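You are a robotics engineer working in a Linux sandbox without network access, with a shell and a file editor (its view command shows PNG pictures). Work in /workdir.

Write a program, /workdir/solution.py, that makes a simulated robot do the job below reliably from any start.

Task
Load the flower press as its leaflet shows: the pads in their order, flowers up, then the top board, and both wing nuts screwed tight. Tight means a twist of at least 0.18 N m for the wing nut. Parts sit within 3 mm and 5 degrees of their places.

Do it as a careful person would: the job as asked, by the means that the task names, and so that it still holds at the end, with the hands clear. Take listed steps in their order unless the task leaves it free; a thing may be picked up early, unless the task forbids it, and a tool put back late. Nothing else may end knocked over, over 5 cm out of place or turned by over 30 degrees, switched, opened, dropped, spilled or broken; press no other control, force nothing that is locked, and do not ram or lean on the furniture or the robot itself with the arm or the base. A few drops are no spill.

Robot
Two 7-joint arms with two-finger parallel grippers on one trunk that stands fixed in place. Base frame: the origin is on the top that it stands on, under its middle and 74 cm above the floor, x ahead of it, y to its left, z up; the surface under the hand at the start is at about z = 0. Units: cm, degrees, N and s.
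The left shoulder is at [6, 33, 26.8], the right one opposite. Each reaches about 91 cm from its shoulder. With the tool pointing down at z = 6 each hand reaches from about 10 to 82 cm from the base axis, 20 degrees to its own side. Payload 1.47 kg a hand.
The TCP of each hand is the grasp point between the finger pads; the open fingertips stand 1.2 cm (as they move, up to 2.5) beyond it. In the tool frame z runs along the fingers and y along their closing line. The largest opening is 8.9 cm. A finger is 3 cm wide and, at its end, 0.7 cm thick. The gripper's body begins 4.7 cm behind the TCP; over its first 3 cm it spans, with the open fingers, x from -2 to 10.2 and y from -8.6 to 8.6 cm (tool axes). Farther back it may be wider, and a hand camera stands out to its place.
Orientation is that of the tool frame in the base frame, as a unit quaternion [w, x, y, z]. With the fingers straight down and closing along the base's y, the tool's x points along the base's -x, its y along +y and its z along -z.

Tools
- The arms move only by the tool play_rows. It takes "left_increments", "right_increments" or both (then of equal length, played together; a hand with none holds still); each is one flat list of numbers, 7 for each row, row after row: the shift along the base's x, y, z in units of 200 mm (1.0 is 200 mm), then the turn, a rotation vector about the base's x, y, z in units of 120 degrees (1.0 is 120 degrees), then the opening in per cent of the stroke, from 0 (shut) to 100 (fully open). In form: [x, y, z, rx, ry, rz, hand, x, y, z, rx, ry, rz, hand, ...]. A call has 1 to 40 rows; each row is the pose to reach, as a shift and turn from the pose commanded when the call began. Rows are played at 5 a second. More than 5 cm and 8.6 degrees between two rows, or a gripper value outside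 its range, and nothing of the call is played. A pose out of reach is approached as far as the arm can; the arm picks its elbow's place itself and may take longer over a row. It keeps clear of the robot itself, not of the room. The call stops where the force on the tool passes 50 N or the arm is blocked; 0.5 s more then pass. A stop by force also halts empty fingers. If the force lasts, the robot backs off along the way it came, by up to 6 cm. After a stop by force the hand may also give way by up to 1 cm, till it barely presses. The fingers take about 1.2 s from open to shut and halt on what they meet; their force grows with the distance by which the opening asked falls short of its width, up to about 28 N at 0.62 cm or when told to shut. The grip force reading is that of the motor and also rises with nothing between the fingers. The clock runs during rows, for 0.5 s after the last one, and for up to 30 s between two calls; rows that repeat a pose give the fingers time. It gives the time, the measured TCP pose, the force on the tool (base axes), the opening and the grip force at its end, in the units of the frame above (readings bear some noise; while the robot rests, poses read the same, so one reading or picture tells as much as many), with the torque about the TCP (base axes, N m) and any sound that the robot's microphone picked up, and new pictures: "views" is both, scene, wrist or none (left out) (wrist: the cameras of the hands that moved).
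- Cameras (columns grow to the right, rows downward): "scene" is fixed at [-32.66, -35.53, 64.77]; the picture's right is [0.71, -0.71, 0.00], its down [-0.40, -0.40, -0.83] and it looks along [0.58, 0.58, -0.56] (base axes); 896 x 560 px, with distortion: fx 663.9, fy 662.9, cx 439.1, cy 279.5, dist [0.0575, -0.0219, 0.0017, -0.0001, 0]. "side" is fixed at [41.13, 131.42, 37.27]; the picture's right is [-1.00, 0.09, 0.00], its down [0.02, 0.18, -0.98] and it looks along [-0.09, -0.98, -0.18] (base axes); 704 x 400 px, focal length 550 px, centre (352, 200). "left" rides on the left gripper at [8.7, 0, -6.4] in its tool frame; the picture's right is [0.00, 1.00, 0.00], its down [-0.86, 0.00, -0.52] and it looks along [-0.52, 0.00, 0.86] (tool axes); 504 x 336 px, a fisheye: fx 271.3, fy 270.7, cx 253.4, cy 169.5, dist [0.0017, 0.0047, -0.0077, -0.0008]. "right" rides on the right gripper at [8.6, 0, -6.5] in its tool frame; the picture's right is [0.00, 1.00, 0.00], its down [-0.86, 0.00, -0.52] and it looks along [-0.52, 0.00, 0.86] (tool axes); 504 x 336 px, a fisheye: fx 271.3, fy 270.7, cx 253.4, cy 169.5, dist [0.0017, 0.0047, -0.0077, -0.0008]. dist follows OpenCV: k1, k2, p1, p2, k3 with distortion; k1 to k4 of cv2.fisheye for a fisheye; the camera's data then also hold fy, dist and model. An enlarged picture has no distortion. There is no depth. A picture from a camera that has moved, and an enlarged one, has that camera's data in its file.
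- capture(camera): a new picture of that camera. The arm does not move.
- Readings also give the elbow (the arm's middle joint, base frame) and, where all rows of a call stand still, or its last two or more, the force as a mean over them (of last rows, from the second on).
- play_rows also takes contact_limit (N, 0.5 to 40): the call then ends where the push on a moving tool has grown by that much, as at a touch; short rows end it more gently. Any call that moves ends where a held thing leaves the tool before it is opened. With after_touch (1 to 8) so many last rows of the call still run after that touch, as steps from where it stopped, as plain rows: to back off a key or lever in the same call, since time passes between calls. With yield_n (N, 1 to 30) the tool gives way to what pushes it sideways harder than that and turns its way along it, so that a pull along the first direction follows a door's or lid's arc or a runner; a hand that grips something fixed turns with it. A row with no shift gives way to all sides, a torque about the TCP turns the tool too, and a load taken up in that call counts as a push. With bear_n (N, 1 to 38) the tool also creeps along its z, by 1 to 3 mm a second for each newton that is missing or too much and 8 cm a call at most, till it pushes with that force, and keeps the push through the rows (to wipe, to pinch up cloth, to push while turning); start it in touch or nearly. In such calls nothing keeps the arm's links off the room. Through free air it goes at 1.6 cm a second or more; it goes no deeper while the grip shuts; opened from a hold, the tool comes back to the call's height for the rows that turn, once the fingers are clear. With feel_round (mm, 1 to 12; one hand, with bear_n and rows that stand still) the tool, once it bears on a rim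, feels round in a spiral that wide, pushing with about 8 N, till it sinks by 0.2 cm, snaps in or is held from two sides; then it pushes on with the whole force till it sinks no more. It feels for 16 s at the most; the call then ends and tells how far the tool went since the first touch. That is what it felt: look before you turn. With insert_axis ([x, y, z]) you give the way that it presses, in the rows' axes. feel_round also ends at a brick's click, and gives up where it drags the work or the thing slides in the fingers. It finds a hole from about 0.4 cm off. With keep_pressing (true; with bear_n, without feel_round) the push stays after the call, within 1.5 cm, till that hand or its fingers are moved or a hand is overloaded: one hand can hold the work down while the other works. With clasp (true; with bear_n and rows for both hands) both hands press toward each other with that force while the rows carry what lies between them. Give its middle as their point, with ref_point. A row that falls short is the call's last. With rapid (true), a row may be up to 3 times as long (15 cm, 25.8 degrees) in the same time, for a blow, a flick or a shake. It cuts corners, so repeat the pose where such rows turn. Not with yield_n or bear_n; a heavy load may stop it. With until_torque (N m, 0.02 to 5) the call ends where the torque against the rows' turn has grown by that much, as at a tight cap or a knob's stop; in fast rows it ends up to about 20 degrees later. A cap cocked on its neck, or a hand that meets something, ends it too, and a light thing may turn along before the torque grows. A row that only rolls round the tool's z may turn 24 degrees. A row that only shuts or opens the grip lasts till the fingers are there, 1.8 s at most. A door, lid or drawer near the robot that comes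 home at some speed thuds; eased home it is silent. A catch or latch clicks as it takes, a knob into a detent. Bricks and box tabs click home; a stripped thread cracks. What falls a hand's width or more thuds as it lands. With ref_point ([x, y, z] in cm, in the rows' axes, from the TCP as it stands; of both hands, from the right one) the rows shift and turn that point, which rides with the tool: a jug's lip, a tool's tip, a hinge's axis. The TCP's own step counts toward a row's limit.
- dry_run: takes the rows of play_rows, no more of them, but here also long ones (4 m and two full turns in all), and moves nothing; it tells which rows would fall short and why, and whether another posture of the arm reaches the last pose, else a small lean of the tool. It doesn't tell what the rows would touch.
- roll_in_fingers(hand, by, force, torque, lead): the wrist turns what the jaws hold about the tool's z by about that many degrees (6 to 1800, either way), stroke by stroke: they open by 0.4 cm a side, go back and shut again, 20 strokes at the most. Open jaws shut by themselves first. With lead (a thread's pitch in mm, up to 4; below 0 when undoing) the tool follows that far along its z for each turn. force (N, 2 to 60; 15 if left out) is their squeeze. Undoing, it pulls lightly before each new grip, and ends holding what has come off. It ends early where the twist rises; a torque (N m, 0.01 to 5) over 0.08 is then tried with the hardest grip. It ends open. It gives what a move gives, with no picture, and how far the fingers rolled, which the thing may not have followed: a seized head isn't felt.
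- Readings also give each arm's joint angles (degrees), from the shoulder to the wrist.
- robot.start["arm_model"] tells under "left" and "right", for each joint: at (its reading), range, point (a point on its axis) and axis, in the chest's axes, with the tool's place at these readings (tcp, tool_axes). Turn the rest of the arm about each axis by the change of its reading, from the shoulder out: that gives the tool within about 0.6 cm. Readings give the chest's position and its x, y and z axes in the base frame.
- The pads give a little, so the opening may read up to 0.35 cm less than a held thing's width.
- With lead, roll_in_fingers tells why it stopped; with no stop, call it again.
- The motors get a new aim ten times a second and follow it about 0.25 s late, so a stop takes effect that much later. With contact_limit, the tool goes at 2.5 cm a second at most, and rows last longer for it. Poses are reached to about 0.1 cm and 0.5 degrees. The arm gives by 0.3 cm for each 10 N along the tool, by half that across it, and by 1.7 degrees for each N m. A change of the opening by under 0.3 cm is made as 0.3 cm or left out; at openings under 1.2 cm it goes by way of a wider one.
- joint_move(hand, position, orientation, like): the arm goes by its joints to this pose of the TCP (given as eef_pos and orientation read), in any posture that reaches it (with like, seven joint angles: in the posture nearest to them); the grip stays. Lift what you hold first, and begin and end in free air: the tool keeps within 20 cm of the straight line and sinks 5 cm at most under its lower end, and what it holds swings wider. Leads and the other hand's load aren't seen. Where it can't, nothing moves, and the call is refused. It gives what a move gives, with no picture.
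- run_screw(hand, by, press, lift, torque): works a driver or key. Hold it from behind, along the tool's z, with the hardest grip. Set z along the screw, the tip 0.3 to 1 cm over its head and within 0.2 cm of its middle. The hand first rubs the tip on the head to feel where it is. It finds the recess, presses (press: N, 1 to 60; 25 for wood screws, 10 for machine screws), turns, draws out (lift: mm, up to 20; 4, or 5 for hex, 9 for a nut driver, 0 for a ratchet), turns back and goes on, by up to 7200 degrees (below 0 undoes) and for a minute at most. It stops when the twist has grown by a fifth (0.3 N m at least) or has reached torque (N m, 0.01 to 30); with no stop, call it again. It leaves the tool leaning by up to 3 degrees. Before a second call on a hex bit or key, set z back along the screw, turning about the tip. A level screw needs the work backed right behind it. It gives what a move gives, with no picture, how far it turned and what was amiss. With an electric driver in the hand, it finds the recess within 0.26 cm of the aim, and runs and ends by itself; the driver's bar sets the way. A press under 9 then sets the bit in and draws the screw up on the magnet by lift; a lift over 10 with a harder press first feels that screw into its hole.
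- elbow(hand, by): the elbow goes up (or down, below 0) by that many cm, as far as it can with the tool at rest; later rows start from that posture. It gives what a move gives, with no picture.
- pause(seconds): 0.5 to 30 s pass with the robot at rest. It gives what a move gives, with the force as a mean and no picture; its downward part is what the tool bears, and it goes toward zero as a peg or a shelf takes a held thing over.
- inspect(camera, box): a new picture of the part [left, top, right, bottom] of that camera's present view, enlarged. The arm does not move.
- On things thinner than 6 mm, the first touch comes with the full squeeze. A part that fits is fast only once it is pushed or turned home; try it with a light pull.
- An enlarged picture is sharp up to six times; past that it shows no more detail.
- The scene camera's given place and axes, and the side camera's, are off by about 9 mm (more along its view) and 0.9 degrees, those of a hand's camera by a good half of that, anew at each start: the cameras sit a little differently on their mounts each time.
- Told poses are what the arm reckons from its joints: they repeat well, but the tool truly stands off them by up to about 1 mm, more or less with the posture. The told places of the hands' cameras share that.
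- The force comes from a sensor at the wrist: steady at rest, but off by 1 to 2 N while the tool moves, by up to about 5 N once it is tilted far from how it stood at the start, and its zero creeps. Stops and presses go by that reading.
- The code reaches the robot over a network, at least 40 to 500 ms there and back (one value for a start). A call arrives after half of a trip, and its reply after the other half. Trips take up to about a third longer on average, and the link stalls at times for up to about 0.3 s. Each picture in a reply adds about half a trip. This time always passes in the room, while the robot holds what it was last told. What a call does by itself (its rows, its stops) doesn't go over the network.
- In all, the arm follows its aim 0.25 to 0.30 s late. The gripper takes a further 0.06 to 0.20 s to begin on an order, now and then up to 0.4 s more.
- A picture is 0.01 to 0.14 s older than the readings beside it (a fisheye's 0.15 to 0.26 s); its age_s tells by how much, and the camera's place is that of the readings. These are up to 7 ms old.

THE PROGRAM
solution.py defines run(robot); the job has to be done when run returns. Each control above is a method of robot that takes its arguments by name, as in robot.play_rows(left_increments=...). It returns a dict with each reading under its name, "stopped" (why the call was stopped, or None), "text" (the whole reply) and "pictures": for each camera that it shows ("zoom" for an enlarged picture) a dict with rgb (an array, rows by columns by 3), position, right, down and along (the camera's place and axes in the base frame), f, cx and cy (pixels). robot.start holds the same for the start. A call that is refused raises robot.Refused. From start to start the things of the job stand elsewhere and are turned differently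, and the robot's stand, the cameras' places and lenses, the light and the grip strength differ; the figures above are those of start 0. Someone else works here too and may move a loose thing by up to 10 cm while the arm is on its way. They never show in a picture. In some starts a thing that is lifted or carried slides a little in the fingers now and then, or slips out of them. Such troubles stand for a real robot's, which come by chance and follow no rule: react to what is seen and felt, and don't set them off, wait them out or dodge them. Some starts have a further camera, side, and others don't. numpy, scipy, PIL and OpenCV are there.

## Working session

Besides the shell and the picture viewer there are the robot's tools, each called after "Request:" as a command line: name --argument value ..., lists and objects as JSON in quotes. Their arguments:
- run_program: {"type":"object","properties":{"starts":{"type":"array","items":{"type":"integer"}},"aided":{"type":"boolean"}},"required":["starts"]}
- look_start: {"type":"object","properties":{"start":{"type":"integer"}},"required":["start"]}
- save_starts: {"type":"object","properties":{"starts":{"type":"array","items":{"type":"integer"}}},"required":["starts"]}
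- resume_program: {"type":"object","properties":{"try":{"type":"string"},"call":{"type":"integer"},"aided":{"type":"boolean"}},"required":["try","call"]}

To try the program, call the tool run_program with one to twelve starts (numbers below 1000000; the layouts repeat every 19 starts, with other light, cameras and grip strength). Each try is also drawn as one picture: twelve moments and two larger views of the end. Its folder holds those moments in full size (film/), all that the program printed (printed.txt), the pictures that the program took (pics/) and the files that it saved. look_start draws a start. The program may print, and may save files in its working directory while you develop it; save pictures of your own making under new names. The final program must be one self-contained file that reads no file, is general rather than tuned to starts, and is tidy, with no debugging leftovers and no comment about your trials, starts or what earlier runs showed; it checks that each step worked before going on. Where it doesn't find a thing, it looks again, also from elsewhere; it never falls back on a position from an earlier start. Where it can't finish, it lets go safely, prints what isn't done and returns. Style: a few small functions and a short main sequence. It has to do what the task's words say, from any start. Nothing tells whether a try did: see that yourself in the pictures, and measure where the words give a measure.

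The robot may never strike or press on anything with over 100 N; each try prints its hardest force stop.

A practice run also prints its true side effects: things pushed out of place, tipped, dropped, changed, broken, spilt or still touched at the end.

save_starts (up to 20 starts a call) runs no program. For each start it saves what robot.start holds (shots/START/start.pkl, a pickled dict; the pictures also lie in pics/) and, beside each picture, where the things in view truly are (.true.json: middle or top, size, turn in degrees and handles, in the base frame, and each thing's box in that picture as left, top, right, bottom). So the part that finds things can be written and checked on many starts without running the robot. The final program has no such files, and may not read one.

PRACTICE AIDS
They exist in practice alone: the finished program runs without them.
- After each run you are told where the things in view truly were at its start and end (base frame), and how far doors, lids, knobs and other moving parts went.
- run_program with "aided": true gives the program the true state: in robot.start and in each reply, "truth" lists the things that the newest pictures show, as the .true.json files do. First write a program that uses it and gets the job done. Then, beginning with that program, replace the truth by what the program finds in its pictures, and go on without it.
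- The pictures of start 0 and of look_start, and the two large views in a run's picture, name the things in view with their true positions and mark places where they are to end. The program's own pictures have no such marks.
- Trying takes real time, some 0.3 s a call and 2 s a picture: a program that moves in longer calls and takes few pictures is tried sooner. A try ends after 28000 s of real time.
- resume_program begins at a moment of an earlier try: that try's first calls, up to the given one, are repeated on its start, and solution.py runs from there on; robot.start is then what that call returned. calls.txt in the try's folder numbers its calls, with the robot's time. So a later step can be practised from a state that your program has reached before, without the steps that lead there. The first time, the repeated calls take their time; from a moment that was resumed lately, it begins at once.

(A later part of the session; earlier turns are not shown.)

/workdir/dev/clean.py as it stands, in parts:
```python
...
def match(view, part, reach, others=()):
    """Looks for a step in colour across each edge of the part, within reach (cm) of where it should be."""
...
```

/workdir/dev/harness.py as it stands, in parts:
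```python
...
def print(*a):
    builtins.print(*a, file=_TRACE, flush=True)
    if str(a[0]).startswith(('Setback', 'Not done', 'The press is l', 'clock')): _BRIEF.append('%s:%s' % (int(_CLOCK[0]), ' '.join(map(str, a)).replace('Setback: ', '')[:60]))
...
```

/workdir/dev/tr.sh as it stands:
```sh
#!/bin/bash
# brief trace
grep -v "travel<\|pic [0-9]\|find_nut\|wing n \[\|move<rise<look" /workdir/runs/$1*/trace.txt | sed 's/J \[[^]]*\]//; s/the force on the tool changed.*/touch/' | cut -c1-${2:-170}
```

Request:
resume_program --try "036_start57" --call 168 --aided true

```text
start 57: the program ran to its end; ended at 478 s after 94 calls; force stops 0; side effects: none; picture: runs/041_start57/film.png
truly, at the start (base frame, cm): press base middle [18.3, 18.9, 4.8], turned -90.0 degrees; buttercup pad middle [33.7, 8.4, 1.3], turned 0.0 degrees; cornflower pad middle [33.7, 35.4, 1.3], turned 0.0 degrees; dog rose pad middle [33.7, 17.4, 1.3], turned 0.0 degrees; plain pad middle [33.7, 26.4, 1.3], turned 0.0 degrees; top board middle [38.3, -7.7, 1.2], turned -84.0 degrees; wing nut middle [14.6, -11.6, 1.1], turned -155.0 degrees; wing nut middle [22.1, -3.1, 1.9], turned 19.0 degrees; leaflet middle [55.4, 17.9, 13.3], turned -90.0 degrees; craft board middle [28.8, 17.8, 0.4], turned -90.0 degrees; welcome sign middle [61.7, -21.4, 2.5], turned -90.0 degrees
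truly, at the end (base frame, cm): press base middle [27.9, -23.1, 4.0], turned -61.0 degrees; buttercup pad middle [28.0, -23.2, 2.0], turned -61.0 degrees; cornflower pad middle [28.0, -23.2, 2.9], turned -61.0 degrees; dog rose pad middle [27.9, -23.1, 3.8], turned -61.0 degrees; plain pad middle [28.0, -23.1, 4.7], turned -61.0 degrees; top board middle [28.0, -23.1, 5.8], turned -61.0 degrees; wing nut middle [14.6, -11.6, 1.1], turned -155.0 degrees; wing nut middle [22.1, -3.1, 1.9], turned 19.0 degrees; welcome sign middle [61.7, -21.4, 2.5], turned -90.0 degrees; ironing basket middle [51.7, -51.1, 4.5], turned 0.0 degrees
477:Not done:  True | 477:clock 477.6 cpu 47
```

```bash
cd /workdir/dev; grep -v "pic [0-9]\|find_nut\|wing n \[" ../runs/040_start57/trace.txt | cut -c1-260 | awk '$2>195 || $1>195' | head -60; ./tr.sh 041_start57 170 | grep -v "rise\|grip<\|appraise_press\|^      \(press\|cornf\|dog\|plain\)\|survey \[\|feel<\|move<"
```

```text
{'start':57,'layers':1,'press':(27.96,-23.05,0,-61),'mount':[-0.5007,0.1883,-0.5082,-0.0043,0.2348,-0.0444],'go':1}
181.8 appraise_press [2.3s] 1 0.83 press [ 28.03 -23.08   4.  ] y-61 t0 F err [0.13 0.02 0.  ] y0.2 t0
201.5 survey [10.1s] mount [-0.5   0.19 -0.51 -0.    0.23 -0.04] layers 1
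      press [ 28.03 -23.08   4.  ] y-61 t0 F err [0.13 0.02 0.  ] y0.2 t0
      top bo [38.37 -7.66  1.28] y-84 t4 err [ 0.07 -0.06  0.08] y0.2 t4
      butter [ 32.29 -20.27   1.41] y120 t161 err [0.09 0.03 0.11] y-0.2 t162
      plain  [33.78 26.36  1.27] y-0 t0 err [ 0.08 -0.04 -0.03] y-0.1 t0
      cornfl [33.8  35.36  1.27] y-0 t0 err [ 0.1  -0.04 -0.03] y-0.1 t0
      dog ro [33.79 17.37  1.28] y-0 t0 err [ 0.09 -0.03 -0.02] y-0.1 t0
201.5 plan [0.2s] buttercup pad none
201.5 plan [2.9s] buttercup pad left grasp [  0.    -0.    -1.38 180.     0.     0.  ] w5.6 goal [24.    6.    2.56] y-165 t161
   . 207.7 l move<rise<approach<pick [24.02 -4.03 14.04] yaw -25 lean 0 F [ 0.3 -0.1  0.3] Mz 0.01 gap 7.56 J [ 62  -4   2 137   0  47  39]  
   . 208.8 l grip<approach<pick<relocate [24.03 -4.04 14.01] yaw -25 lean 0 F [0.1 0.1 0.2] Mz 0.00 gap 7.04 J [ 62  -4   2 137   0  47  39]  
   . 212.1 l travel<approach<pick<relocate [ 33.66 -19.52  14.01] yaw 120 lean 18 F [0.  0.3 0.3] Mz 0.02 gap 7.04 J [ 58  30  -2  93  22  61 164]  
213.3 look_again [0.1s] butter [ 32.38 -20.3    1.32] y120 t162 err [ 0.18 -0.    0.02] y-0.2 t162
   . 217.7 l feel<approach<pick<relocate [ 33.65 -19.61   5.94] yaw 120 lean 18 F [0.2 0.  0.1] Mz 0.00 gap 7.04 J [ 56  36   1  95  22  52 162]  
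   . 219.8 l feel<pick<relocate<set_aside [ 32.81 -20.05   3.07] yaw 120 lean 18 F [0.1 0.1 0.4] Mz 0.01 gap 7.04 J [ 57  39   1  96  23  48 162]  
   . 221.3 l grip<close_on<pick<relocate [ 32.84 -20.02   3.15] yaw 120 lean 18 F [-0.2  1.   2.5] Mz 0.03 gap 5.61 J [ 57  39   1  96  23  48 161]  
   . 222.8 l move<pick<relocate<set_aside [ 32.81 -20.03  12.29] yaw 120 lean 18 F [ 0.1 -0.1 -0.3] Mz 0.00 gap 5.61 J [ 57  30   0  94  21  58 165]  
   . 229.4 l travel<put<relocate<set_aside [23.87  6.41 12.35] yaw 195 lean 19 F [ 0.3 -0.2  0.3] Mz -0.01 gap 5.61 J [  56  -31   -2  170   14   24 -123]  
   . 234.4 l feel<put<relocate<set_aside [23.92  6.27  3.83] yaw 196 lean 16 F [ 1.2 -3.7  4. ] Mz -0.05 gap 5.61 J [  84   -8  -24  170   32    2 -137] row 19 (left hand): the force on the tool passed its limit at 11 
Setback: stopped in row 19 (left hand): the force on the tool passed its limit at 111 N (the readings are from after the stop); the commanded pose is now the measured one
   . 241.5 l travel<put<let_go [ 32.72 -20.34   4.98] yaw 120 lean 18 F [-2.7 -0.5  5.7] Mz -0.14 gap 5.64 J [ 58  37   0  96  23  50 162]  
   . 242.8 l feel<put<let_go [ 32.64 -20.47   4.49] yaw 119 lean 18 F [-0.4 -0.5  0.8] Mz 0.01 gap 5.64 J [ 58  38   0  96  24  49 162] row 3 (left hand): the force on the tool changed by as much as w 
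   . 244.1 l grip<release<put<let_go [ 32.64 -20.47   4.49] yaw 119 lean 18 F [ 0.2 -0.2  0.2] Mz -0.01 gap 7.44 J [ 58  38   0  96  24  49 162]  
   . 245.6 l move<rise<release<put [ 32.65 -20.35  14.01] yaw 119 lean 18 F [ 0.  -0.3  0.2] Mz -0.01 gap 7.44 J [ 59  29  -1  93  21  60 166]  
   . 246.9 l grip<release<let_go [ 32.67 -20.38  14.04] yaw 119 lean 18 F [ 0.  -0.3  0.3] Mz -0.01 gap 8.87 J [ 59  30  -1  93  21  60 166]  
   . 248.1 l move<rise<release<let_go [ 32.62 -20.43  17.07] yaw 119 lean 18 F [ 0.3 -0.1  0.3] Mz -0.01 gap 8.87 J [ 59  28  -2  90  20  64 167]  
   . 249.0 r grip<release<let_go [ 51.5  -32.98  49.79] yaw 0 lean 10 F [ 0.1 -0.1 -0.1] Mz 0.02 gap 8.87 J [ 6 -5 -6 80  0 95  0]  
   . 250.8 l travel<travel<travel<survey [31.22 -4.78 19.32] yaw 95 lean 13 F [ 0.2 -0.3  0.4] Mz 0.00 gap 8.87 J [ 54  -5  -2 131  15  48 138]  
   . 252.5 l travel<travel<travel<survey [29.86 10.77 21.54] yaw 71 lean 14 F [0.2 0.  0.6] Mz 0.00 gap 8.87 J [ 38 -39   2 156   8  50 105]  
   . 254.3 l travel<travel<travel<survey [28.46 26.34 23.73] yaw 45 lean 17 F [ 0.2 -0.3  0.5] Mz 0.02 gap 8.87 J [ 15 -71   1 167   2  66  60]  
   . 256.4 l travel<travel<travel<survey [27.11 41.88 26.  ] yaw 23 lean 21 F [-0.2 -0.2  0.4] Mz 0.01 gap 8.87 J [-22 -76   0 167   0  69   0]  
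   . 260.5 l travel<survey [23.35 15.16 25.99] yaw -3 lean 28 F [ 0.2 -0.2  0.4] Mz 0.02 gap 8.87 J [ 68 -65   0 163 -27  71  72]  
   . 263.6 l travel<travel<survey [23.16 -0.23 26.02] yaw -4 lean 25 F [ 0.2 -0.1  0.2] Mz 0.02 gap 8.87 J [ 74 -27   1 142 -27  59  83]  
   . 265.9 l travel<travel<survey [ 22.98 -15.52  25.99] yaw -6 lean 22 F [0.2 0.  0.1] Mz 0.00 gap 8.87 J [ 74   2   5 112 -25  61  85]  
   . 272.0 l travel<survey [26.29  0.64 26.06] yaw 258 lean 21 F [ 0.2 -0.2  0.3] Mz 0.00 gap 8.87 J [ 49 -29   0 143  21  54 -64]  
   . 275.9 l travel<survey [25.8  23.58 26.04] yaw 192 lean 11 F [ 0.3 -0.1 -0.1] Mz 0.00 gap 8.87 J [  20  -44    0  147    6   87 -150]  
277.1 appraise_press [2.5s] 1 0.29 press [ 27.23 -24.06   4.  ] y-60 t0 F err [-11.57   7.34  -0.  ] y20.7 t0
277.1 appraise_press [2.6s] 1 0.80 press [ 38.92 -31.39   4.  ] y-81 t0 F err [ 0.12  0.01 -0.  ] y0.5 t0
301.1 survey [14.4s] mount [-0.5   0.19 -0.51 -0.    0.23 -0.04] layers 1
      press [ 38.92 -31.39   4.  ] y-81 t0 F err [ 0.12  0.01 -0.  ] y0.5 t0
      top bo [38.38 -7.66  1.26] y-84 t4 err [0.08 0.04 0.06] y0.1 t4
      plain  [33.78 26.39  1.24] y-0 t1 err [ 0.08 -0.01 -0.06] y-0.1 t0
      butter [ 31.95 -20.98   1.65] y120 t169 err [0.15 0.02 0.05] y0.1 t169
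      dog ro [33.78 17.39  1.3 ] y-0 t1 err [ 0.08 -0.01 -0.  ] y-0.1 t0
      cornfl [33.8  35.39  1.27] y-0 t0 err [ 0.1  -0.01 -0.03] y-0.1 t0
301.1 plan [0.2s] buttercup pad none
301.1 plan [4.6s] buttercup pad left grasp [  8.55   0.    -1.75  -0.   134.     0.  ] w5.6 goal [ 28.   -20.     8.77] y64 t70
   . 309.0 l move<rise<approach<pick [ 16.68 -12.29  14.  ] yaw -33 lean 0 F [ 0.1 -0.1  0.1] Mz 0.01 gap 8.87 J [ 68   6   9 125  -1  49  45]  
   . 310.3 l grip<approach<pick<relocate [ 16.69 -12.3   14.  ] yaw -33 lean 0 F [ 0.3 -0.2  0.1] Mz 0.01 gap 7.01 J [ 68   6   9 125  -1  49  45]  
   . 313.8 l travel<approach<pick<relocate [ 25.79 -11.87  13.95] yaw -59 lean 51 F [ 0.2 -0.2  0.3] Mz 0.01 gap 7.01 J [  65    0    0  140 -133   16  130]  
314.9 look_again [0.1s] butter [ 32.03 -21.04   1.63] y120 t169 err [ 0.23 -0.04  0.03] y0.2 t169
   . 319.5 l feel<approach<pick<relocate [ 25.84 -11.93   5.09] yaw -59 lean 51 F [ 0.2 -0.1  0.3] Mz 0.00 gap 7.01 J [  64   15    5  140 -147   28  148]  
   . 321.4 l feel<pick<relocate<set_aside [ 27.32 -13.77   3.15] yaw -59 lean 51 F [-0.1  0.3 -0.1] Mz 0.00 gap 7.01 J [  63   21    5  134 -149   29  149]  
   . 323.0 l grip<close_on<pick<relocate [ 27.35 -13.77   3.2 ] yaw -59 lean 51 F [0.4 0.1 0.6] Mz -0.01 gap 5.61 J [  63   21    5  134 -149   29  149]  
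   . 324.5 l move<pick<relocate<set_aside [ 27.34 -13.74  12.47] yaw -59 lean 51 F [ 0.2  0.  -0.4] Mz 0.00 gap 5.61 J [  62    7    3  136 -136   17  133]  
   . 326.4 l move<rise<relocate<set_aside [ 27.33 -13.69  26.91] yaw -59 lean 51 F [ 0.3  0.2 -0.4] Mz -0.02 gap 5.61 J [ 60 -13   1 141 -76   8  69]  
   . 331.2 l travel<put<relocate<set_aside [ 29.25 -15.39  26.97] yaw 91 lean 64 F [-0.1  0.1 -0.3] Mz 0.02 gap 5.61 J [ 54  -8   2 136 100  34  70]  
   . 335.1 l feel<put<relocate<set_aside [ 29.32 -15.48  19.11] yaw 91 lean 64 F [ 0.4 -0.2  0. ] Mz -0.04 gap 4.59 J [ 53   2   2 137 114  38  53] row 17 (left hand): the held thing left the tool; the commanded  
{'start':57,'layers':5,'press':(28.0,-23.1,0,-61),'mount':[-0.5007,0.1883,-0.5082,-0.0043,0.2348,-0.0444],'go':1}
334.7 find_tumbled [19.1s] top bo [ 35.62 -19.02   0.66] y116 t180 err [ 0.12 -0.02  0.06] y0.5 t180
      top bo [ 35.62 -19.02   0.66] y116 t180 err [ 0.12 -0.02  0.06] y0.5 t180
367.4 plan [0.1s] top board none
367.4 plan [1.9s] top board left grasp [  8.94   0.    -1.45  -0.   116.     0.  ] w5.6 goal [32.   12.    8.17] y-135 t55
379.6 look_again [0.2s] top bo [ 35.75 -19.06   0.6 ] y117 t180 F err [ 0.25 -0.06  0.  ] y0.6 t180
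405.7 load [3.8s] ==> False {'name': 'top board'}
      top bo [28.92  8.77  1.44] y45 t0 err [ 0.12 -0.03  0.04] y0.2 t0
444.2 plan [0.7s] top board left grasp [ 0.    0.    2.28 -0.    0.    0.  ] w5.6 goal [ 28.15 -23.1    5.2 ] y-61 t0
453.5 look_again [0.2s] top bo [28.94  8.74  1.4 ] y45 t0 F err [ 0.14 -0.06  0.  ] y0.2 t0
472.7 thread_slab [0.2s] True grip [ 0.01 -0.01  2.28  0.1  -0.06  0.01] press press [ 28.06 -23.06   4.  ] y-61 t0 F err [0.16 0.04 0.  ] y-0.1 t0
477.6 load [1.8s] ==> True {'name': 'top board'}
Not done:  True
clock 477.6 cpu 47
```

View /workdir/runs/040_start57/film.png

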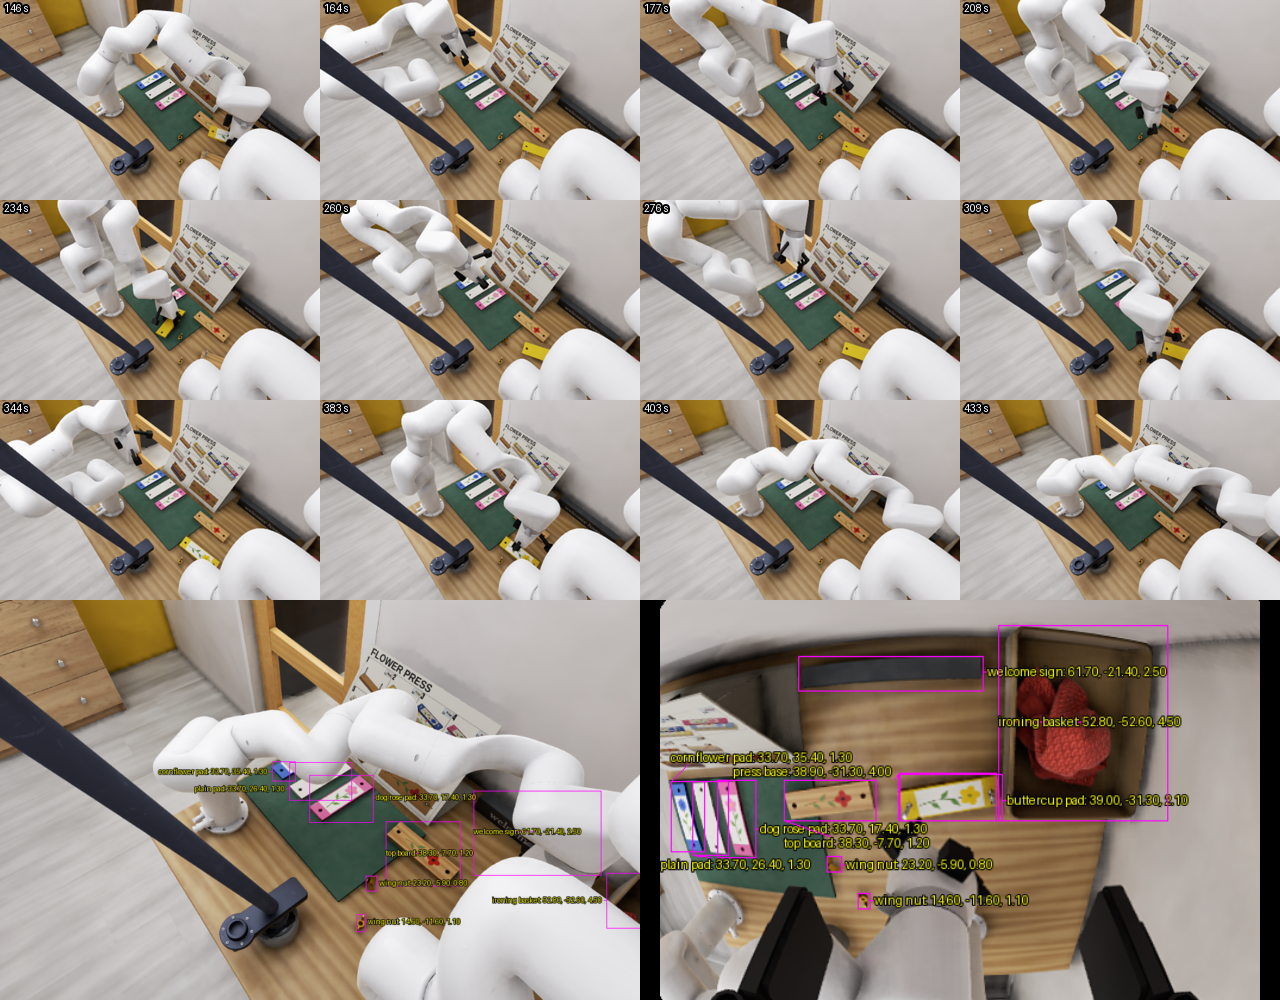

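```bash
cd /workdir/dev && cat > t66.py <<'E'
import glob,re,numpy as np,collections
rows=[]
for f in sorted(glob.glob('/workdir/runs/0*/trace.txt')):
    run=f.split('/')[-2]
    if int(run[:3])<12: continue
    last={}
    for l in open(f):
        m=re.match(r'\s+\. ([\d.]+) ([lr]) (\S+) \[([^\]]*)\] yaw (\S+) lean (\S+) F \[([^\]]*)\].* J \[([^\]]*)\](.*)',l)
        if not m: continue
        J=np.array(m[8].split(),float); p=np.array(m[4].split(),float)
        if m[2] in last and not m[3].startswith(('travel','grip')):
            J0,p0=last[m[2]]
            rows.append((run,m[1],m[2],m[3],p0,p,J0,J,m[6]))
        last[m[2]]=J,p
print(len(rows))
feel=[r for r in rows if r[3].startswith(('feel','drag'))]
print('feel J4 hist',collections.Counter((r[2],int(max(r[6][3],r[7][3])//5*5)) for r in feel if max(r[6][3],r[7][3])>=145))
print('feel |J6| hist',collections.Counter((r[2],int(min(abs(r[6][5]),abs(r[7][5]))//5*5)) for r in feel if min(abs(r[6][5]),abs(r[7][5]))<30))
for r in rows:
    if (max(r[6][3],r[7][3])>=164 and r[3].startswith(('feel','drag'))) or (abs(r[7][2]-r[6][2])>12) or (min(abs(r[6][5]),abs(r[7][5]))<12): print(r[0],r[1],r[2],r[3][:34],r[4].round(0),r[5].round(0),'lean',r[8],r[6].astype(int),r[7].astype(int))
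E
python3 t66.py | cut -c1-220 | head -70
```

```text
5174
feel J4 hist Counter({('l', 155): 144, ('l', 145): 142, ('l', 150): 123, ('l', 160): 115, ('l', 165): 107, ('l', 170): 19, ('r', 145): 15, ('r', 150): 2, ('l', 175): 1})
feel |J6| hist Counter({('l', 20): 170, ('l', 25): 112, ('l', 15): 6, ('r', 25): 6, ('l', 0): 1})
012_start21 56.5 l feel<pick<relocate<set_out_base [18. 12. 15.] [18. 12.  9.] lean 18 [ 69 -36   3 162 -16  63 136] [ 67 -28   5 167 -18  50 140]
012_start21 58.5 l feel<pick<relocate<set_out_base [18. 12.  9.] [19. 13.  6.] lean 18 [ 67 -28   5 167 -18  50 140] [ 64 -22   6 169 -22  42 142]
012_start21 161.8 l feel<pick<load [34. 35. 14.] [34. 35.  6.] lean 0 [ -4 -31   0 161   0  50  -6] [ -4 -17   0 166   0  30  -5]
012_start21 163.7 l feel<pick<load [34. 35.  6.] [34. 35.  3.] lean 0 [ -4 -17   0 166   0  30  -5] [ -4  -9   0 167   0  22  -5]
012_start21 189.3 l feel<put<let_go [34. 35. 11.] [34. 35.  3.] lean 0 [ -3 -27   0 163   0  44  -5] [ -3 -10   0 167   0  23  -5]
012_start21 247.8 l feel<pick<load [33. 35. 14.] [33. 35.  6.] lean 0 [ -4 -35   0 163   1  52  -7] [ -4 -20   0 169   1  31  -6]
012_start21 249.8 l feel<pick<load [33. 35.  6.] [33. 35.  3.] lean 0 [ -4 -20   0 169   1  31  -6] [ -4 -12   1 170   0  22  -6]
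012_start21 316.7 l feel<pick<load [34. 26. 14.] [34. 26.  6.] lean 0 [  15  -30    0  160   -1   50 -166] [  16  -15   -2  165   -1   31 -167]
012_start21 318.5 l feel<pick<load [34. 26.  6.] [34. 26.  3.] lean 0 [  16  -15   -2  165   -1   31 -167] [  16   -8   -2  166    0   22 -167]
012_start21 398.5 l stroke<start_nut [ 25. -24.  10.] [ 25. -24.  10.] lean 0 [ 72  33   0  93   0  54 162] [ 46  38  32  92 -23  56  -4]
012_start21 402.0 l stroke<start_nut [ 25. -24.   9.] [ 25. -24.  10.] lean 0 [ 47  38  32  92 -23  56  -4] [ 74  33  -2  93   1  53 161]
012_start21 405.7 l stroke<start_nut [ 25. -24.  10.] [ 25. -24.  10.] lean 0 [ 73  33  -2  93   1  53 161] [ 46  38  32  92 -23  56  -4]
012_start21 409.2 l stroke<start_nut [ 25. -24.   9.] [ 25. -24.  10.] lean 0 [ 46  38  32  92 -23  56  -4] [ 73  33  -2  93   1  53 162]
012_start21 413.5 l stroke<start_nut [ 25. -24.  10.] [ 25. -24.  10.] lean 0 [ 73  33  -1  93   1  53 161] [ 46  38  33  92 -24  57  -4]
012_start21 417.1 l stroke<start_nut [ 25. -24.   9.] [ 25. -24.  10.] lean 0 [ 46  38  33  92 -24  57  -4] [ 73  33  -1  93   1  53 162]
012_start21 421.3 l stroke<start_nut [ 25. -24.  10.] [ 25. -24.  10.] lean 0 [ 73  33  -1  93   1  53 162] [ 47  38  31  92 -22  56  -4]
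012_start21 425.1 l stroke<start_nut [ 25. -24.   9.] [ 25. -24.  10.] lean 0 [ 47  38  31  92 -22  56  -4] [ 72  33  -1  93   0  53 162]
012_start21 429.8 l stroke<start_nut [ 25. -24.  10.] [ 25. -24.  10.] lean 0 [ 72  33  -1  93   0  53 162] [ 47  38  32  92 -23  56  -4]
012_start21 433.5 l stroke<start_nut [ 25. -24.   9.] [ 25. -24.  10.] lean 0 [ 47  38  32  92 -23  56  -4] [ 74  33  -2  93   1  53 161]
012_start21 437.8 l stroke<start_nut [ 25. -24.  10.] [ 25. -24.  10.] lean 0 [ 74  33  -2  93   1  53 161] [ 46  38  32  92 -23  56  -4]
012_start21 441.5 l stroke<start_nut [ 25. -24.   9.] [ 25. -24.  10.] lean 0 [ 46  38  32  92 -23  56  -4] [ 73  33  -2  93   1  53 162]
012_start21 446.0 l stroke<start_nut [ 25. -24.  10.] [ 25. -24.  10.] lean 0 [ 73  33  -2  94   1  53 161] [ 46  38  33  92 -24  57  -4]
012_start21 449.8 l stroke<start_nut [ 25. -24.  10.] [ 25. -24.  10.] lean 0 [ 46  38  33  92 -24  57  -4] [ 73  33  -1  93   1  54 162]
012_start21 454.4 l stroke<start_nut [ 25. -24.  10.] [ 25. -24.  10.] lean 0 [ 73  33  -1  93   1  53 162] [ 47  38  31  92 -22  56  -4]
012_start21 507.2 l stroke<start_nut [ 39. -24.  10.] [ 40. -24.  10.] lean 0 [ 58  46   2  72  -2  62 -29] [ 78  50 -30  71  25  65 138]
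012_start21 512.3 l stroke<start_nut [ 39. -24.  10.] [ 40. -24.  10.] lean 0 [ 78  50 -30  70  25  66 138] [ 57  46   3  71  -3  62 -29]
012_start21 516.0 l stroke<start_nut [ 40. -24.   9.] [ 40. -24.  10.] lean 0 [ 58  46   3  72  -3  62 -29] [ 79  50 -31  71  26  66 137]
012_start21 521.1 l stroke<start_nut [ 40. -24.  10.] [ 39. -24.  10.] lean 0 [ 79  50 -31  71  26  66 137] [ 58  46   2  72  -2  62 -30]
012_start21 524.9 l stroke<start_nut [ 39. -24.   9.] [ 39. -24.  10.] lean 0 [ 58  46   2  72  -2  62 -29] [ 78  50 -29  70  24  66 138]
012_start21 529.8 l stroke<start_nut [ 39. -24.  10.] [ 40. -24.  10.] lean 0 [ 78  50 -29  70  24  66 138] [ 58  46   2  72  -2  62 -30]
012_start21 533.5 l stroke<start_nut [ 39. -24.   9.] [ 40. -24.  10.] lean 0 [ 58  46   2  72  -2  62 -30] [ 78  50 -29  70  24  66 138]
012_start21 538.4 l stroke<start_nut [ 40. -24.  10.] [ 39. -24.  10.] lean 0 [ 78  50 -29  70  24  66 138] [ 58  46   2  72  -2  62 -30]
012_start21 542.9 l stroke<start_nut [ 40. -24.   9.] [ 40. -24.  10.] lean 0 [ 58  46   2  72  -2  62 -30] [ 79  50 -30  71  25  65 137]
012_start21 548.4 l stroke<start_nut [ 39. -24.  10.] [ 40. -24.   9.] lean 0 [ 78  50 -30  71  25  65 137] [ 58  46   3  72  -3  62 -29]
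012_start21 552.1 l stroke<start_nut [ 40. -24.   9.] [ 40. -24.  10.] lean 0 [ 58  46   3  72  -3  62 -29] [ 79  50 -30  71  26  65 137]
012_start21 556.7 l stroke<start_nut [ 40. -24.  10.] [ 40. -24.  10.] lean 0 [ 79  50 -30  71  26  66 137] [ 58  46   3  71  -2  62 -29]
012_start21 560.6 l stroke<start_nut [ 40. -24.   9.] [ 39. -24.  10.] lean 0 [ 58  46   3  72  -2  62 -29] [ 79  50 -31  71  26  66 137]
012_start21 565.5 l stroke<start_nut [ 40. -24.  10.] [ 40. -24.  10.] lean 0 [ 79  50 -31  70  26  66 137] [ 58  46   2  72  -2  62 -29]
012_start21 569.4 l stroke<start_nut [ 40. -24.   9.] [ 40. -24.  10.] lean 0 [ 58  46   2  72  -2  62 -29] [ 78  50 -29  71  24  65 138]
012_start21 574.1 l stroke<start_nut [ 40. -24.  10.] [ 40. -24.  10.] lean 0 [ 78  50 -29  71  24  65 138] [ 59  46   2  71  -1  62 -30]
012_start21 676.6 l stroke<tighten [22.  4. 10.] [22.  4. 10.] lean 0 [ 56 -13   5 154   2  39 145] [ 79 -14 -19 154  -7  39 -24]
012_start21 680.3 l stroke<tighten [22.  4. 10.] [22.  4. 10.] lean 0 [ 78 -14 -19 154  -7  39 -24] [ 54 -13   7 154   3  39 149]
012_start21 690.6 l stroke<tighten [22.  4. 10.] [22.  4. 10.] lean 0 [ 54 -13   7 154   2  39 149] [ 78 -14 -18 154  -7  39 -24]
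012_start21 694.4 l stroke<tighten [22.  4. 10.] [22.  4. 10.] lean 0 [ 78 -14 -18 154  -7  39 -24] [ 57 -13   4 154   1  39 150]
012_start21 704.7 l stroke<tighten [22.  4. 10.] [22.  4. 10.] lean 0 [ 57 -13   4 154   2  39 150] [ 77 -14 -17 154  -6  39 -25]
012_start21 708.4 l stroke<tighten [22.  4. 10.] [22.  4. 10.] lean 0 [ 77 -14 -17 154  -6  39 -25] [ 55 -13   6 155   2  38 149]
012_start21 718.5 l stroke<tighten [22.  4. 10.] [22.  4. 10.] lean 0 [ 55 -13   6 155   2  38 149] [ 79 -14 -19 154  -7  39 -24]
012_start21 722.4 l stroke<tighten [22.  4. 10.] [22.  4. 10.] lean 0 [ 79 -14 -19 154  -7  39 -24] [ 54 -13   7 154   2  39 149]
012_start21 735.7 l stroke<tighten [22.  4. 10.] [22.  4. 10.] lean 0 [ 54 -13   7 154   3  39 149] [ 77 -14 -17 154  -7  39 -24]
012_start21 739.2 l stroke<tighten [22.  4. 10.] [22.  4. 10.] lean 0 [ 77 -14 -17 154  -7  39 -24] [ 56 -13   5 154   2  39 150]
012_start21 961.8 l stroke<tighten [23.  4. 10.] [23.  4. 10.] lean 0 [ 62 -13  -1 154  -1  39 -29] [ 39 -14  22 154   9  39 144]
012_start23 52.9 l feel<pick<relocate<set_out_base [19. 10. 15.] [19. 10.  9.] lean 8 [  57  -34    0  160    7   58 -129] [  58  -24   -1  165    8   45 -132]
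012_start23 54.8 l feel<pick<relocate<set_out_base [19. 10.  9.] [18. 10.  6.] lean 8 [  58  -24   -1  165    8   45 -132] [  59  -18   -1  167   10   37 -133]
012_start23 309.0 l stroke<start_nut [ 23. -12.  10.] [ 23. -12.  10.] lean 0 [ 68  13   2 124  -1  43 160] [ 46  15  25 123  -9  44 -14]
012_start23 313.2 l stroke<start_nut [ 23. -12.  10.] [ 23. -12.  10.] lean 0 [ 46  15  25 124  -9  44 -14] [ 66  13   4 124  -1  43 161]
012_start23 317.4 l stroke<start_nut [ 23. -12.  10.] [ 23. -12.  10.] lean 0 [ 66  13   4 124  -1  43 161] [ 43  15  27 124 -10  43 -13]
012_start23 321.2 l stroke<start_nut [ 23. -12.   9.] [ 23. -12.  10.] lean 0 [ 43  15  27 124 -10  43 -13] [ 64  13   6 124  -2  42 161]
012_start23 325.7 l stroke<start_nut [ 23. -12.  10.] [ 23. -12.  10.] lean 0 [ 64  13   6 124  -2  43 161] [ 45  15  26 124 -10  44 -13]
012_start23 329.5 l stroke<start_nut [ 23. -12.  10.] [ 23. -12.  10.] lean 0 [ 45  15  26 124 -10  44 -13] [ 65  13   5 124  -2  43 161]
012_start23 333.5 l stroke<start_nut [ 23. -12.  10.] [ 23. -12.  10.] lean 0 [ 65  13   5 124  -2  43 161] [ 46  15  25 124  -9  44 -14]
012_start23 337.3 l stroke<start_nut [ 23. -12.  10.] [ 23. -12.  10.] lean 0 [ 46  15  25 124  -9  44 -14] [ 66  13   4 124  -1  43 161]
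012_start23 341.9 l stroke<start_nut [ 23. -12.  10.] [ 23. -12.  10.] lean 0 [ 66  13   4 124  -1  43 161] [ 43  15  27 124 -10  43 -13]
012_start23 345.7 l stroke<start_nut [ 23. -12.   9.] [ 23. -12.  10.] lean 0 [ 43  15  27 124 -10  43 -13] [ 64  13   6 124  -2  43 162]
012_start23 350.4 l stroke<start_nut [ 23. -12.  10.] [ 23. -12.  10.] lean 0 [ 64  13   6 124  -2  43 162] [ 45  15  25 124  -9  44 -14]
012_start23 354.0 l stroke<start_nut [ 23. -12.   9.] [ 23. -12.  10.] lean 0 [ 45  15  25 124  -9  43 -14] [ 65  13   5 124  -1  42 161]
012_start23 358.2 l stroke<start_nut [ 23. -12.  10.] [ 23. -12.  10.] lean 0 [ 65  13   5 124  -2  42 161] [ 46  15  25 124  -9  44 -14]
012_start23 362.0 l stroke<start_nut [ 23. -12.   9.] [ 23. -12.  10.] lean 0 [ 46  15  24 124  -9  44 -14] [ 66  13   4 124  -1  43 161]Traceback (most recent call last):
  File "/workdir/dev/t66.py", line 20, in <module>
    if (max(r[6][3],r[7][3])>=164 and r[3].startswith(('feel','drag'))) or (abs(r[7][2]-r[6][2])>12) or (min(abs(r[6][5]),abs(r[7][5]))<12): print(r[0],r[1],r[2],r[3][:34],r[4].round(0),r[5].round(0),'lean',r[8],r[6].astype(int),r[7].astype(int))
                                                                                                                                             ~~~~~^^^^^^^^^^^^^^^^^^^^^^^^^^^^^^^^^^^^^^^^^^^^^^^^^^^^^^^^^^^^^^^^^^^^^^^^^^^^^^^^^^^^^^^^^^^^^^^^^^^^
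BrokenPipeError: [Errno 32] Broken pipe
```

```bash
cd /workdir/dev && sed -i '$d' t66.py && cat >> t66.py <<'E'
    if r[3].startswith(('feel','drag','move')) and (max(r[6][3],r[7][3])>=170 or abs(r[7][2]-r[6][2])>10 or min(abs(r[6][5]),abs(r[7][5]))<19): print(r[0][:3]+r[0][9:],r[2],r[3][:22],r[4].round(0),r[5].round(0),'lean',r[8],*r[6].astype(int),'|',*r[7].astype(int))
E
python3 t66.py | tail -n +4 | cut -c1-150 | sort -k4 | awk '{k=$3 $4 $5 $6 $7 $8; if(!(k in s)){s[k]=1; print}}' | head -60; grep -h "force stops [1-9]" -r ../runs/*/printed.txt | head
```

```text
04057 l feel<approach<pick<rel [ 26. -12.  14.] [ 26. -12.   5.] lean 51 65 0 0 140 -133 16 130 | 64 15 5 140 -147 28 148
04057 l move<pick<relocate<set [ 27. -14.   3.] [ 27. -14.  12.] lean 51 63 21 5 134 -149 29 149 | 62 7 3 136 -136 17 133
04057 l move<rise<relocate<set [ 27. -14.  12.] [ 27. -14.  27.] lean 51 62 7 3 136 -136 17 133 | 60 -13 1 141 -76 8 69
01227 l move<rise<release<put [ 37. -12.   6.] [ 37. -12.  14.] lean 30 50 22 5 125 62 18 86 | 53 11 -1 127 46 25 103
01227 l feel<put<relocate<set_ [ 37. -12.  10.] [ 37. -12.   6.] lean 30 52 16 1 127 54 21 95 | 50 22 5 125 62 18 86
01552 l move<rise<release<put [ 37. -14.   5.] [ 37. -14.  14.] lean 30 49 25 7 122 60 16 -91 | 52 13 1 124 44 25 -74
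01552 l feel<put<relocate<set_ [ 37. -14.   9.] [ 37. -14.   5.] lean 30 52 19 3 124 53 20 -83 | 49 25 7 122 59 16 -91
01552 l move<rise<look_at<find [12. 12. 13.] [12. 12. 14.] lean 0 74 -49 0 172 0 57 -86 | 74 -50 0 171 0 59 -86
01233 l move<relocate<set_asid [13.  6. 13.] [30.  6. 13.] lean 1 73 -31 2 163 2 48 119 | 62 -13 -15 148 -4 45 97
01952 l move<relocate<set_asid [13.  6. 14.] [30.  6. 14.] lean 10 70 -24 2 155 5 58 -155 | 59 -6 -10 139 -1 57 -174
01230 l move<relocate<set_asid [13. -1. 14.] [30. -1. 14.] lean 7 73 -18 2 152 11 46 78 | 61 -2 -10 135 9 49 56
01549 l move<relocate<set_asid [13. -1. 15.] [30. -1. 15.] lean 8 72 -20 2 151 11 48 78 | 61 -4 -10 135 9 51 56
01233 r move<relocate<set_asid [13. 13. 14.] [30. 13. 14.] lean 7 77 4 7 127 -10 48 -91 | 68 12 -4 118 -7 47 -112
01552 l move<relocate<set_asid [14.  6. 14.] [30.  6. 14.] lean 10 70 -23 2 154 6 58 -156 | 59 -6 -11 138 -1 58 -175
01952 r move<relocate<set_asid [14. 13. 14.] [30. 13. 14.] lean 6 76 4 7 127 -9 48 -93 | 68 12 -4 117 -6 48 -114
01236 l move<pick<start_nut [15.  7.  3.] [15.  7. 12.] lean 3 71 -10 1 170 -4 18 -139 | 72 -32 0 166 -2 44 -141
01236 l feel<pick<start_nut [15.  7.  6.] [15.  7.  3.] lean 3 72 -19 1 170 -2 27 -140 | 71 -10 1 170 -4 18 -139
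01236 l feel<pick<start_nut [15.  7. 14.] [15.  7.  6.] lean 3 72 -32 -1 162 0 50 -143 | 72 -19 1 170 -2 27 -140
01969 l feel<approach<pick<sta [18. 10. 14.] [19. 10.  6.] lean 1 60 -37 2 164 0 53 98 | 60 -23 1 170 3 32 94
01227 l move<rise<look_at<find [18. 14. 13.] [18. 14. 14.] lean 0 56 -47 0 171 0 56 -75 | 56 -48 0 170 0 58 -75
01969 l move<pick<start_nut [19. 10.  3.] [18. 10. 12.] lean 1 60 -14 1 171 4 23 94 | 60 -34 0 167 2 47 95
01969 l feel<pick<start_nut [19. 10.  6.] [19. 10.  3.] lean 1 60 -23 1 170 3 32 94 | 60 -15 1 171 4 23 94
01227 l move<pick<relocate<set [20. 15.  4.] [20. 15. 14.] lean 10 56 -19 2 172 -13 34 148 | 60 -40 -1 166 -10 62 144
01227 l feel<pick<relocate<set [20. 15.  7.] [20. 15.  4.] lean 10 58 -26 1 171 -11 43 147 | 56 -19 2 172 -13 34 148
01227 l feel<pick<relocate<set [20. 15. 14.] [20. 15.  7.] lean 10 61 -32 2 160 -10 65 147 | 58 -26 1 171 -11 43 147
01550 l feel<pick<relocate<set [20. 16.  9.] [20. 17.  6.] lean 16 60 -31 2 168 -15 53 151 | 58 -25 2 171 -18 45 152
01969 l feel<pick<relocate<set [20. 16. 10.] [20. 17.  7.] lean 17 60 -32 2 169 -15 54 152 | 59 -27 1 171 -18 46 153
01965 l move<rise<approach<pic [20. 16. 13.] [20. 16. 14.] lean 0 50 -49 0 172 0 57 -42 | 50 -50 0 171 0 59 -42
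01550 l move<pick<relocate<set [20. 17.  6.] [20. 17. 11.] lean 16 58 -25 2 171 -18 45 152 | 60 -35 0 168 -15 58 149
01969 l move<pick<relocate<set [20. 17.  7.] [20. 17. 11.] lean 17 59 -27 1 171 -18 46 153 | 60 -36 1 168 -15 58 150
01965 l move<rise<look_at<find [21. 16. 13.] [21. 16. 14.] lean 0 48 -47 1 171 0 56 -21 | 48 -48 1 170 0 58 -21
01965 l move<rise<approach<pic [21. 16. 13.] [21. 16. 14.] lean 0 48 -48 0 171 0 57 -22 | 48 -49 0 171 0 58 -22
01549 l move<pick<relocate<set [21. 17.  6.] [21. 17. 10.] lean 15 55 -25 1 170 -17 45 -32 | 56 -34 1 168 -14 56 -34
01549 l feel<pick<relocate<set [21. 17.  9.] [21. 17.  6.] lean 15 57 -30 1 168 -14 53 -33 | 55 -25 1 170 -17 45 -32
01227 l move<rise<look_at<find [21. 17. 13.] [21. 17. 14.] lean 0 47 -48 1 171 0 57 -22 | 47 -49 1 171 0 59 -22
01234 l feel<pick<relocate<set [21. 18.  8.] [21. 19.  5.] lean 11 53 -36 -1 174 -14 48 136 | 52 -29 -2 177 -17 39 138
01234 l move<rise<look_at<find [21. 18. 13.] [21. 18. 14.] lean 0 45 -50 0 172 0 58 -44 | 45 -50 0 171 0 59 -44
01234 l feel<pick<relocate<set [21. 18. 14.] [21. 18.  8.] lean 11 57 -38 4 164 -13 67 138 | 53 -36 -1 174 -14 48 136
01234 l move<pick<relocate<set [21. 19.  5.] [21. 19. 15.] lean 11 52 -29 -2 177 -17 39 138 | 55 -48 -2 168 -12 67 132
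01954 l move<pick<start_nut [22. 11.  4.] [22. 11. 13.] lean 1 50 -13 4 170 3 22 135 | 51 -34 3 164 2 49 135
01954 l feel<pick<start_nut [22. 11.  7.] [22. 11.  4.] lean 1 50 -21 3 169 3 30 135 | 50 -13 4 170 3 22 135
01234 l move<rise<look_at<find [22. 18. 13.] [22. 18. 14.] lean 0 44 -48 0 172 0 57 -26 | 44 -49 0 171 0 59 -27
01965 l feel<pick<relocate<set [22. 19.  8.] [21. 19.  5.] lean 23 21 -28 2 170 26 54 -142 | 24 -22 3 172 31 46 -144
01965 l feel<approach<pick<rel [22. 20. 14.] [22. 19.  8.] lean 23 17 -33 -1 162 22 71 -141 | 21 -28 2 170 26 54 -142
04057 l feel<put<relocate<set_ [24.  6. 12.] [24.  6.  4.] lean 16 56 -31 -2 170 14 24 -123 | 84 -8 -24 170 32 2 -137
01230 l move<rise<look_at<find [27. 39. 13.] [27. 39. 14.] lean 0 -16 -48 1 172 1 57 -102 | -16 -49 1 171 1 59 -102
01230 l move<rise<look_at<find [28. 40. 13.] [28. 40. 14.] lean 0 -17 -45 1 170 0 55 -60 | -17 -46 0 169 0 57 -60
01227 l move<rise<release<put [29.  4.  3.] [29.  4. 14.] lean 15 49 5 2 153 -43 17 92 | 52 -16 4 152 -18 37 70
01227 l feel<put<relocate<set_ [29.  4. 14.] [29.  4.  3.] lean 15 54 -16 2 152 -20 37 71 | 49 5 2 153 -43 17 92
02957 l move<rise<relocate<set [30. -8. 12.] [30. -8. 27.] lean 56 59 17 1 161 0 -53 0 | 59 -20 1 160 -2 -17 2
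01541 l move<pick<load [32. 36.  3.] [32. 36. 12.] lean 0 -7 -12 0 170 -1 22 -4 | -7 -32 0 166 -1 46 -5
01541 l feel<pick<load [32. 36.  6.] [32. 36.  3.] lean 0 -7 -20 0 169 -1 31 -5 | -7 -12 -1 170 -1 22 -5
01963 l move<pick<load [33. 32.  3.] [32. 32. 12.] lean 0 4 -12 -2 170 -1 22 1 | 3 -32 -1 166 -1 46 1
01963 l feel<pick<load [33. 32.  6.] [33. 32.  3.] lean 0 4 -20 -2 169 -1 31 1 | 4 -12 -2 170 -1 23 1
01221 l move<pick<load [33. 35.  3.] [33. 35. 12.] lean 0 -4 -12 1 170 0 22 -6 | -4 -32 0 166 0 46 -6
01221 l feel<pick<load [33. 35.  6.] [33. 35.  3.] lean 0 -4 -20 0 169 1 31 -6 | -4 -12 1 170 0 22 -6
01960 l move<pick<load [33. 36.  3.] [33. 36. 12.] lean 0 -7 -12 -1 170 0 22 -5 | -7 -32 -1 165 0 46 -5
01960 l feel<pick<load [33. 36.  6.] [33. 36.  3.] lean 0 -7 -20 -1 169 0 31 -5 | -7 -12 -1 170 0 22 -5
```

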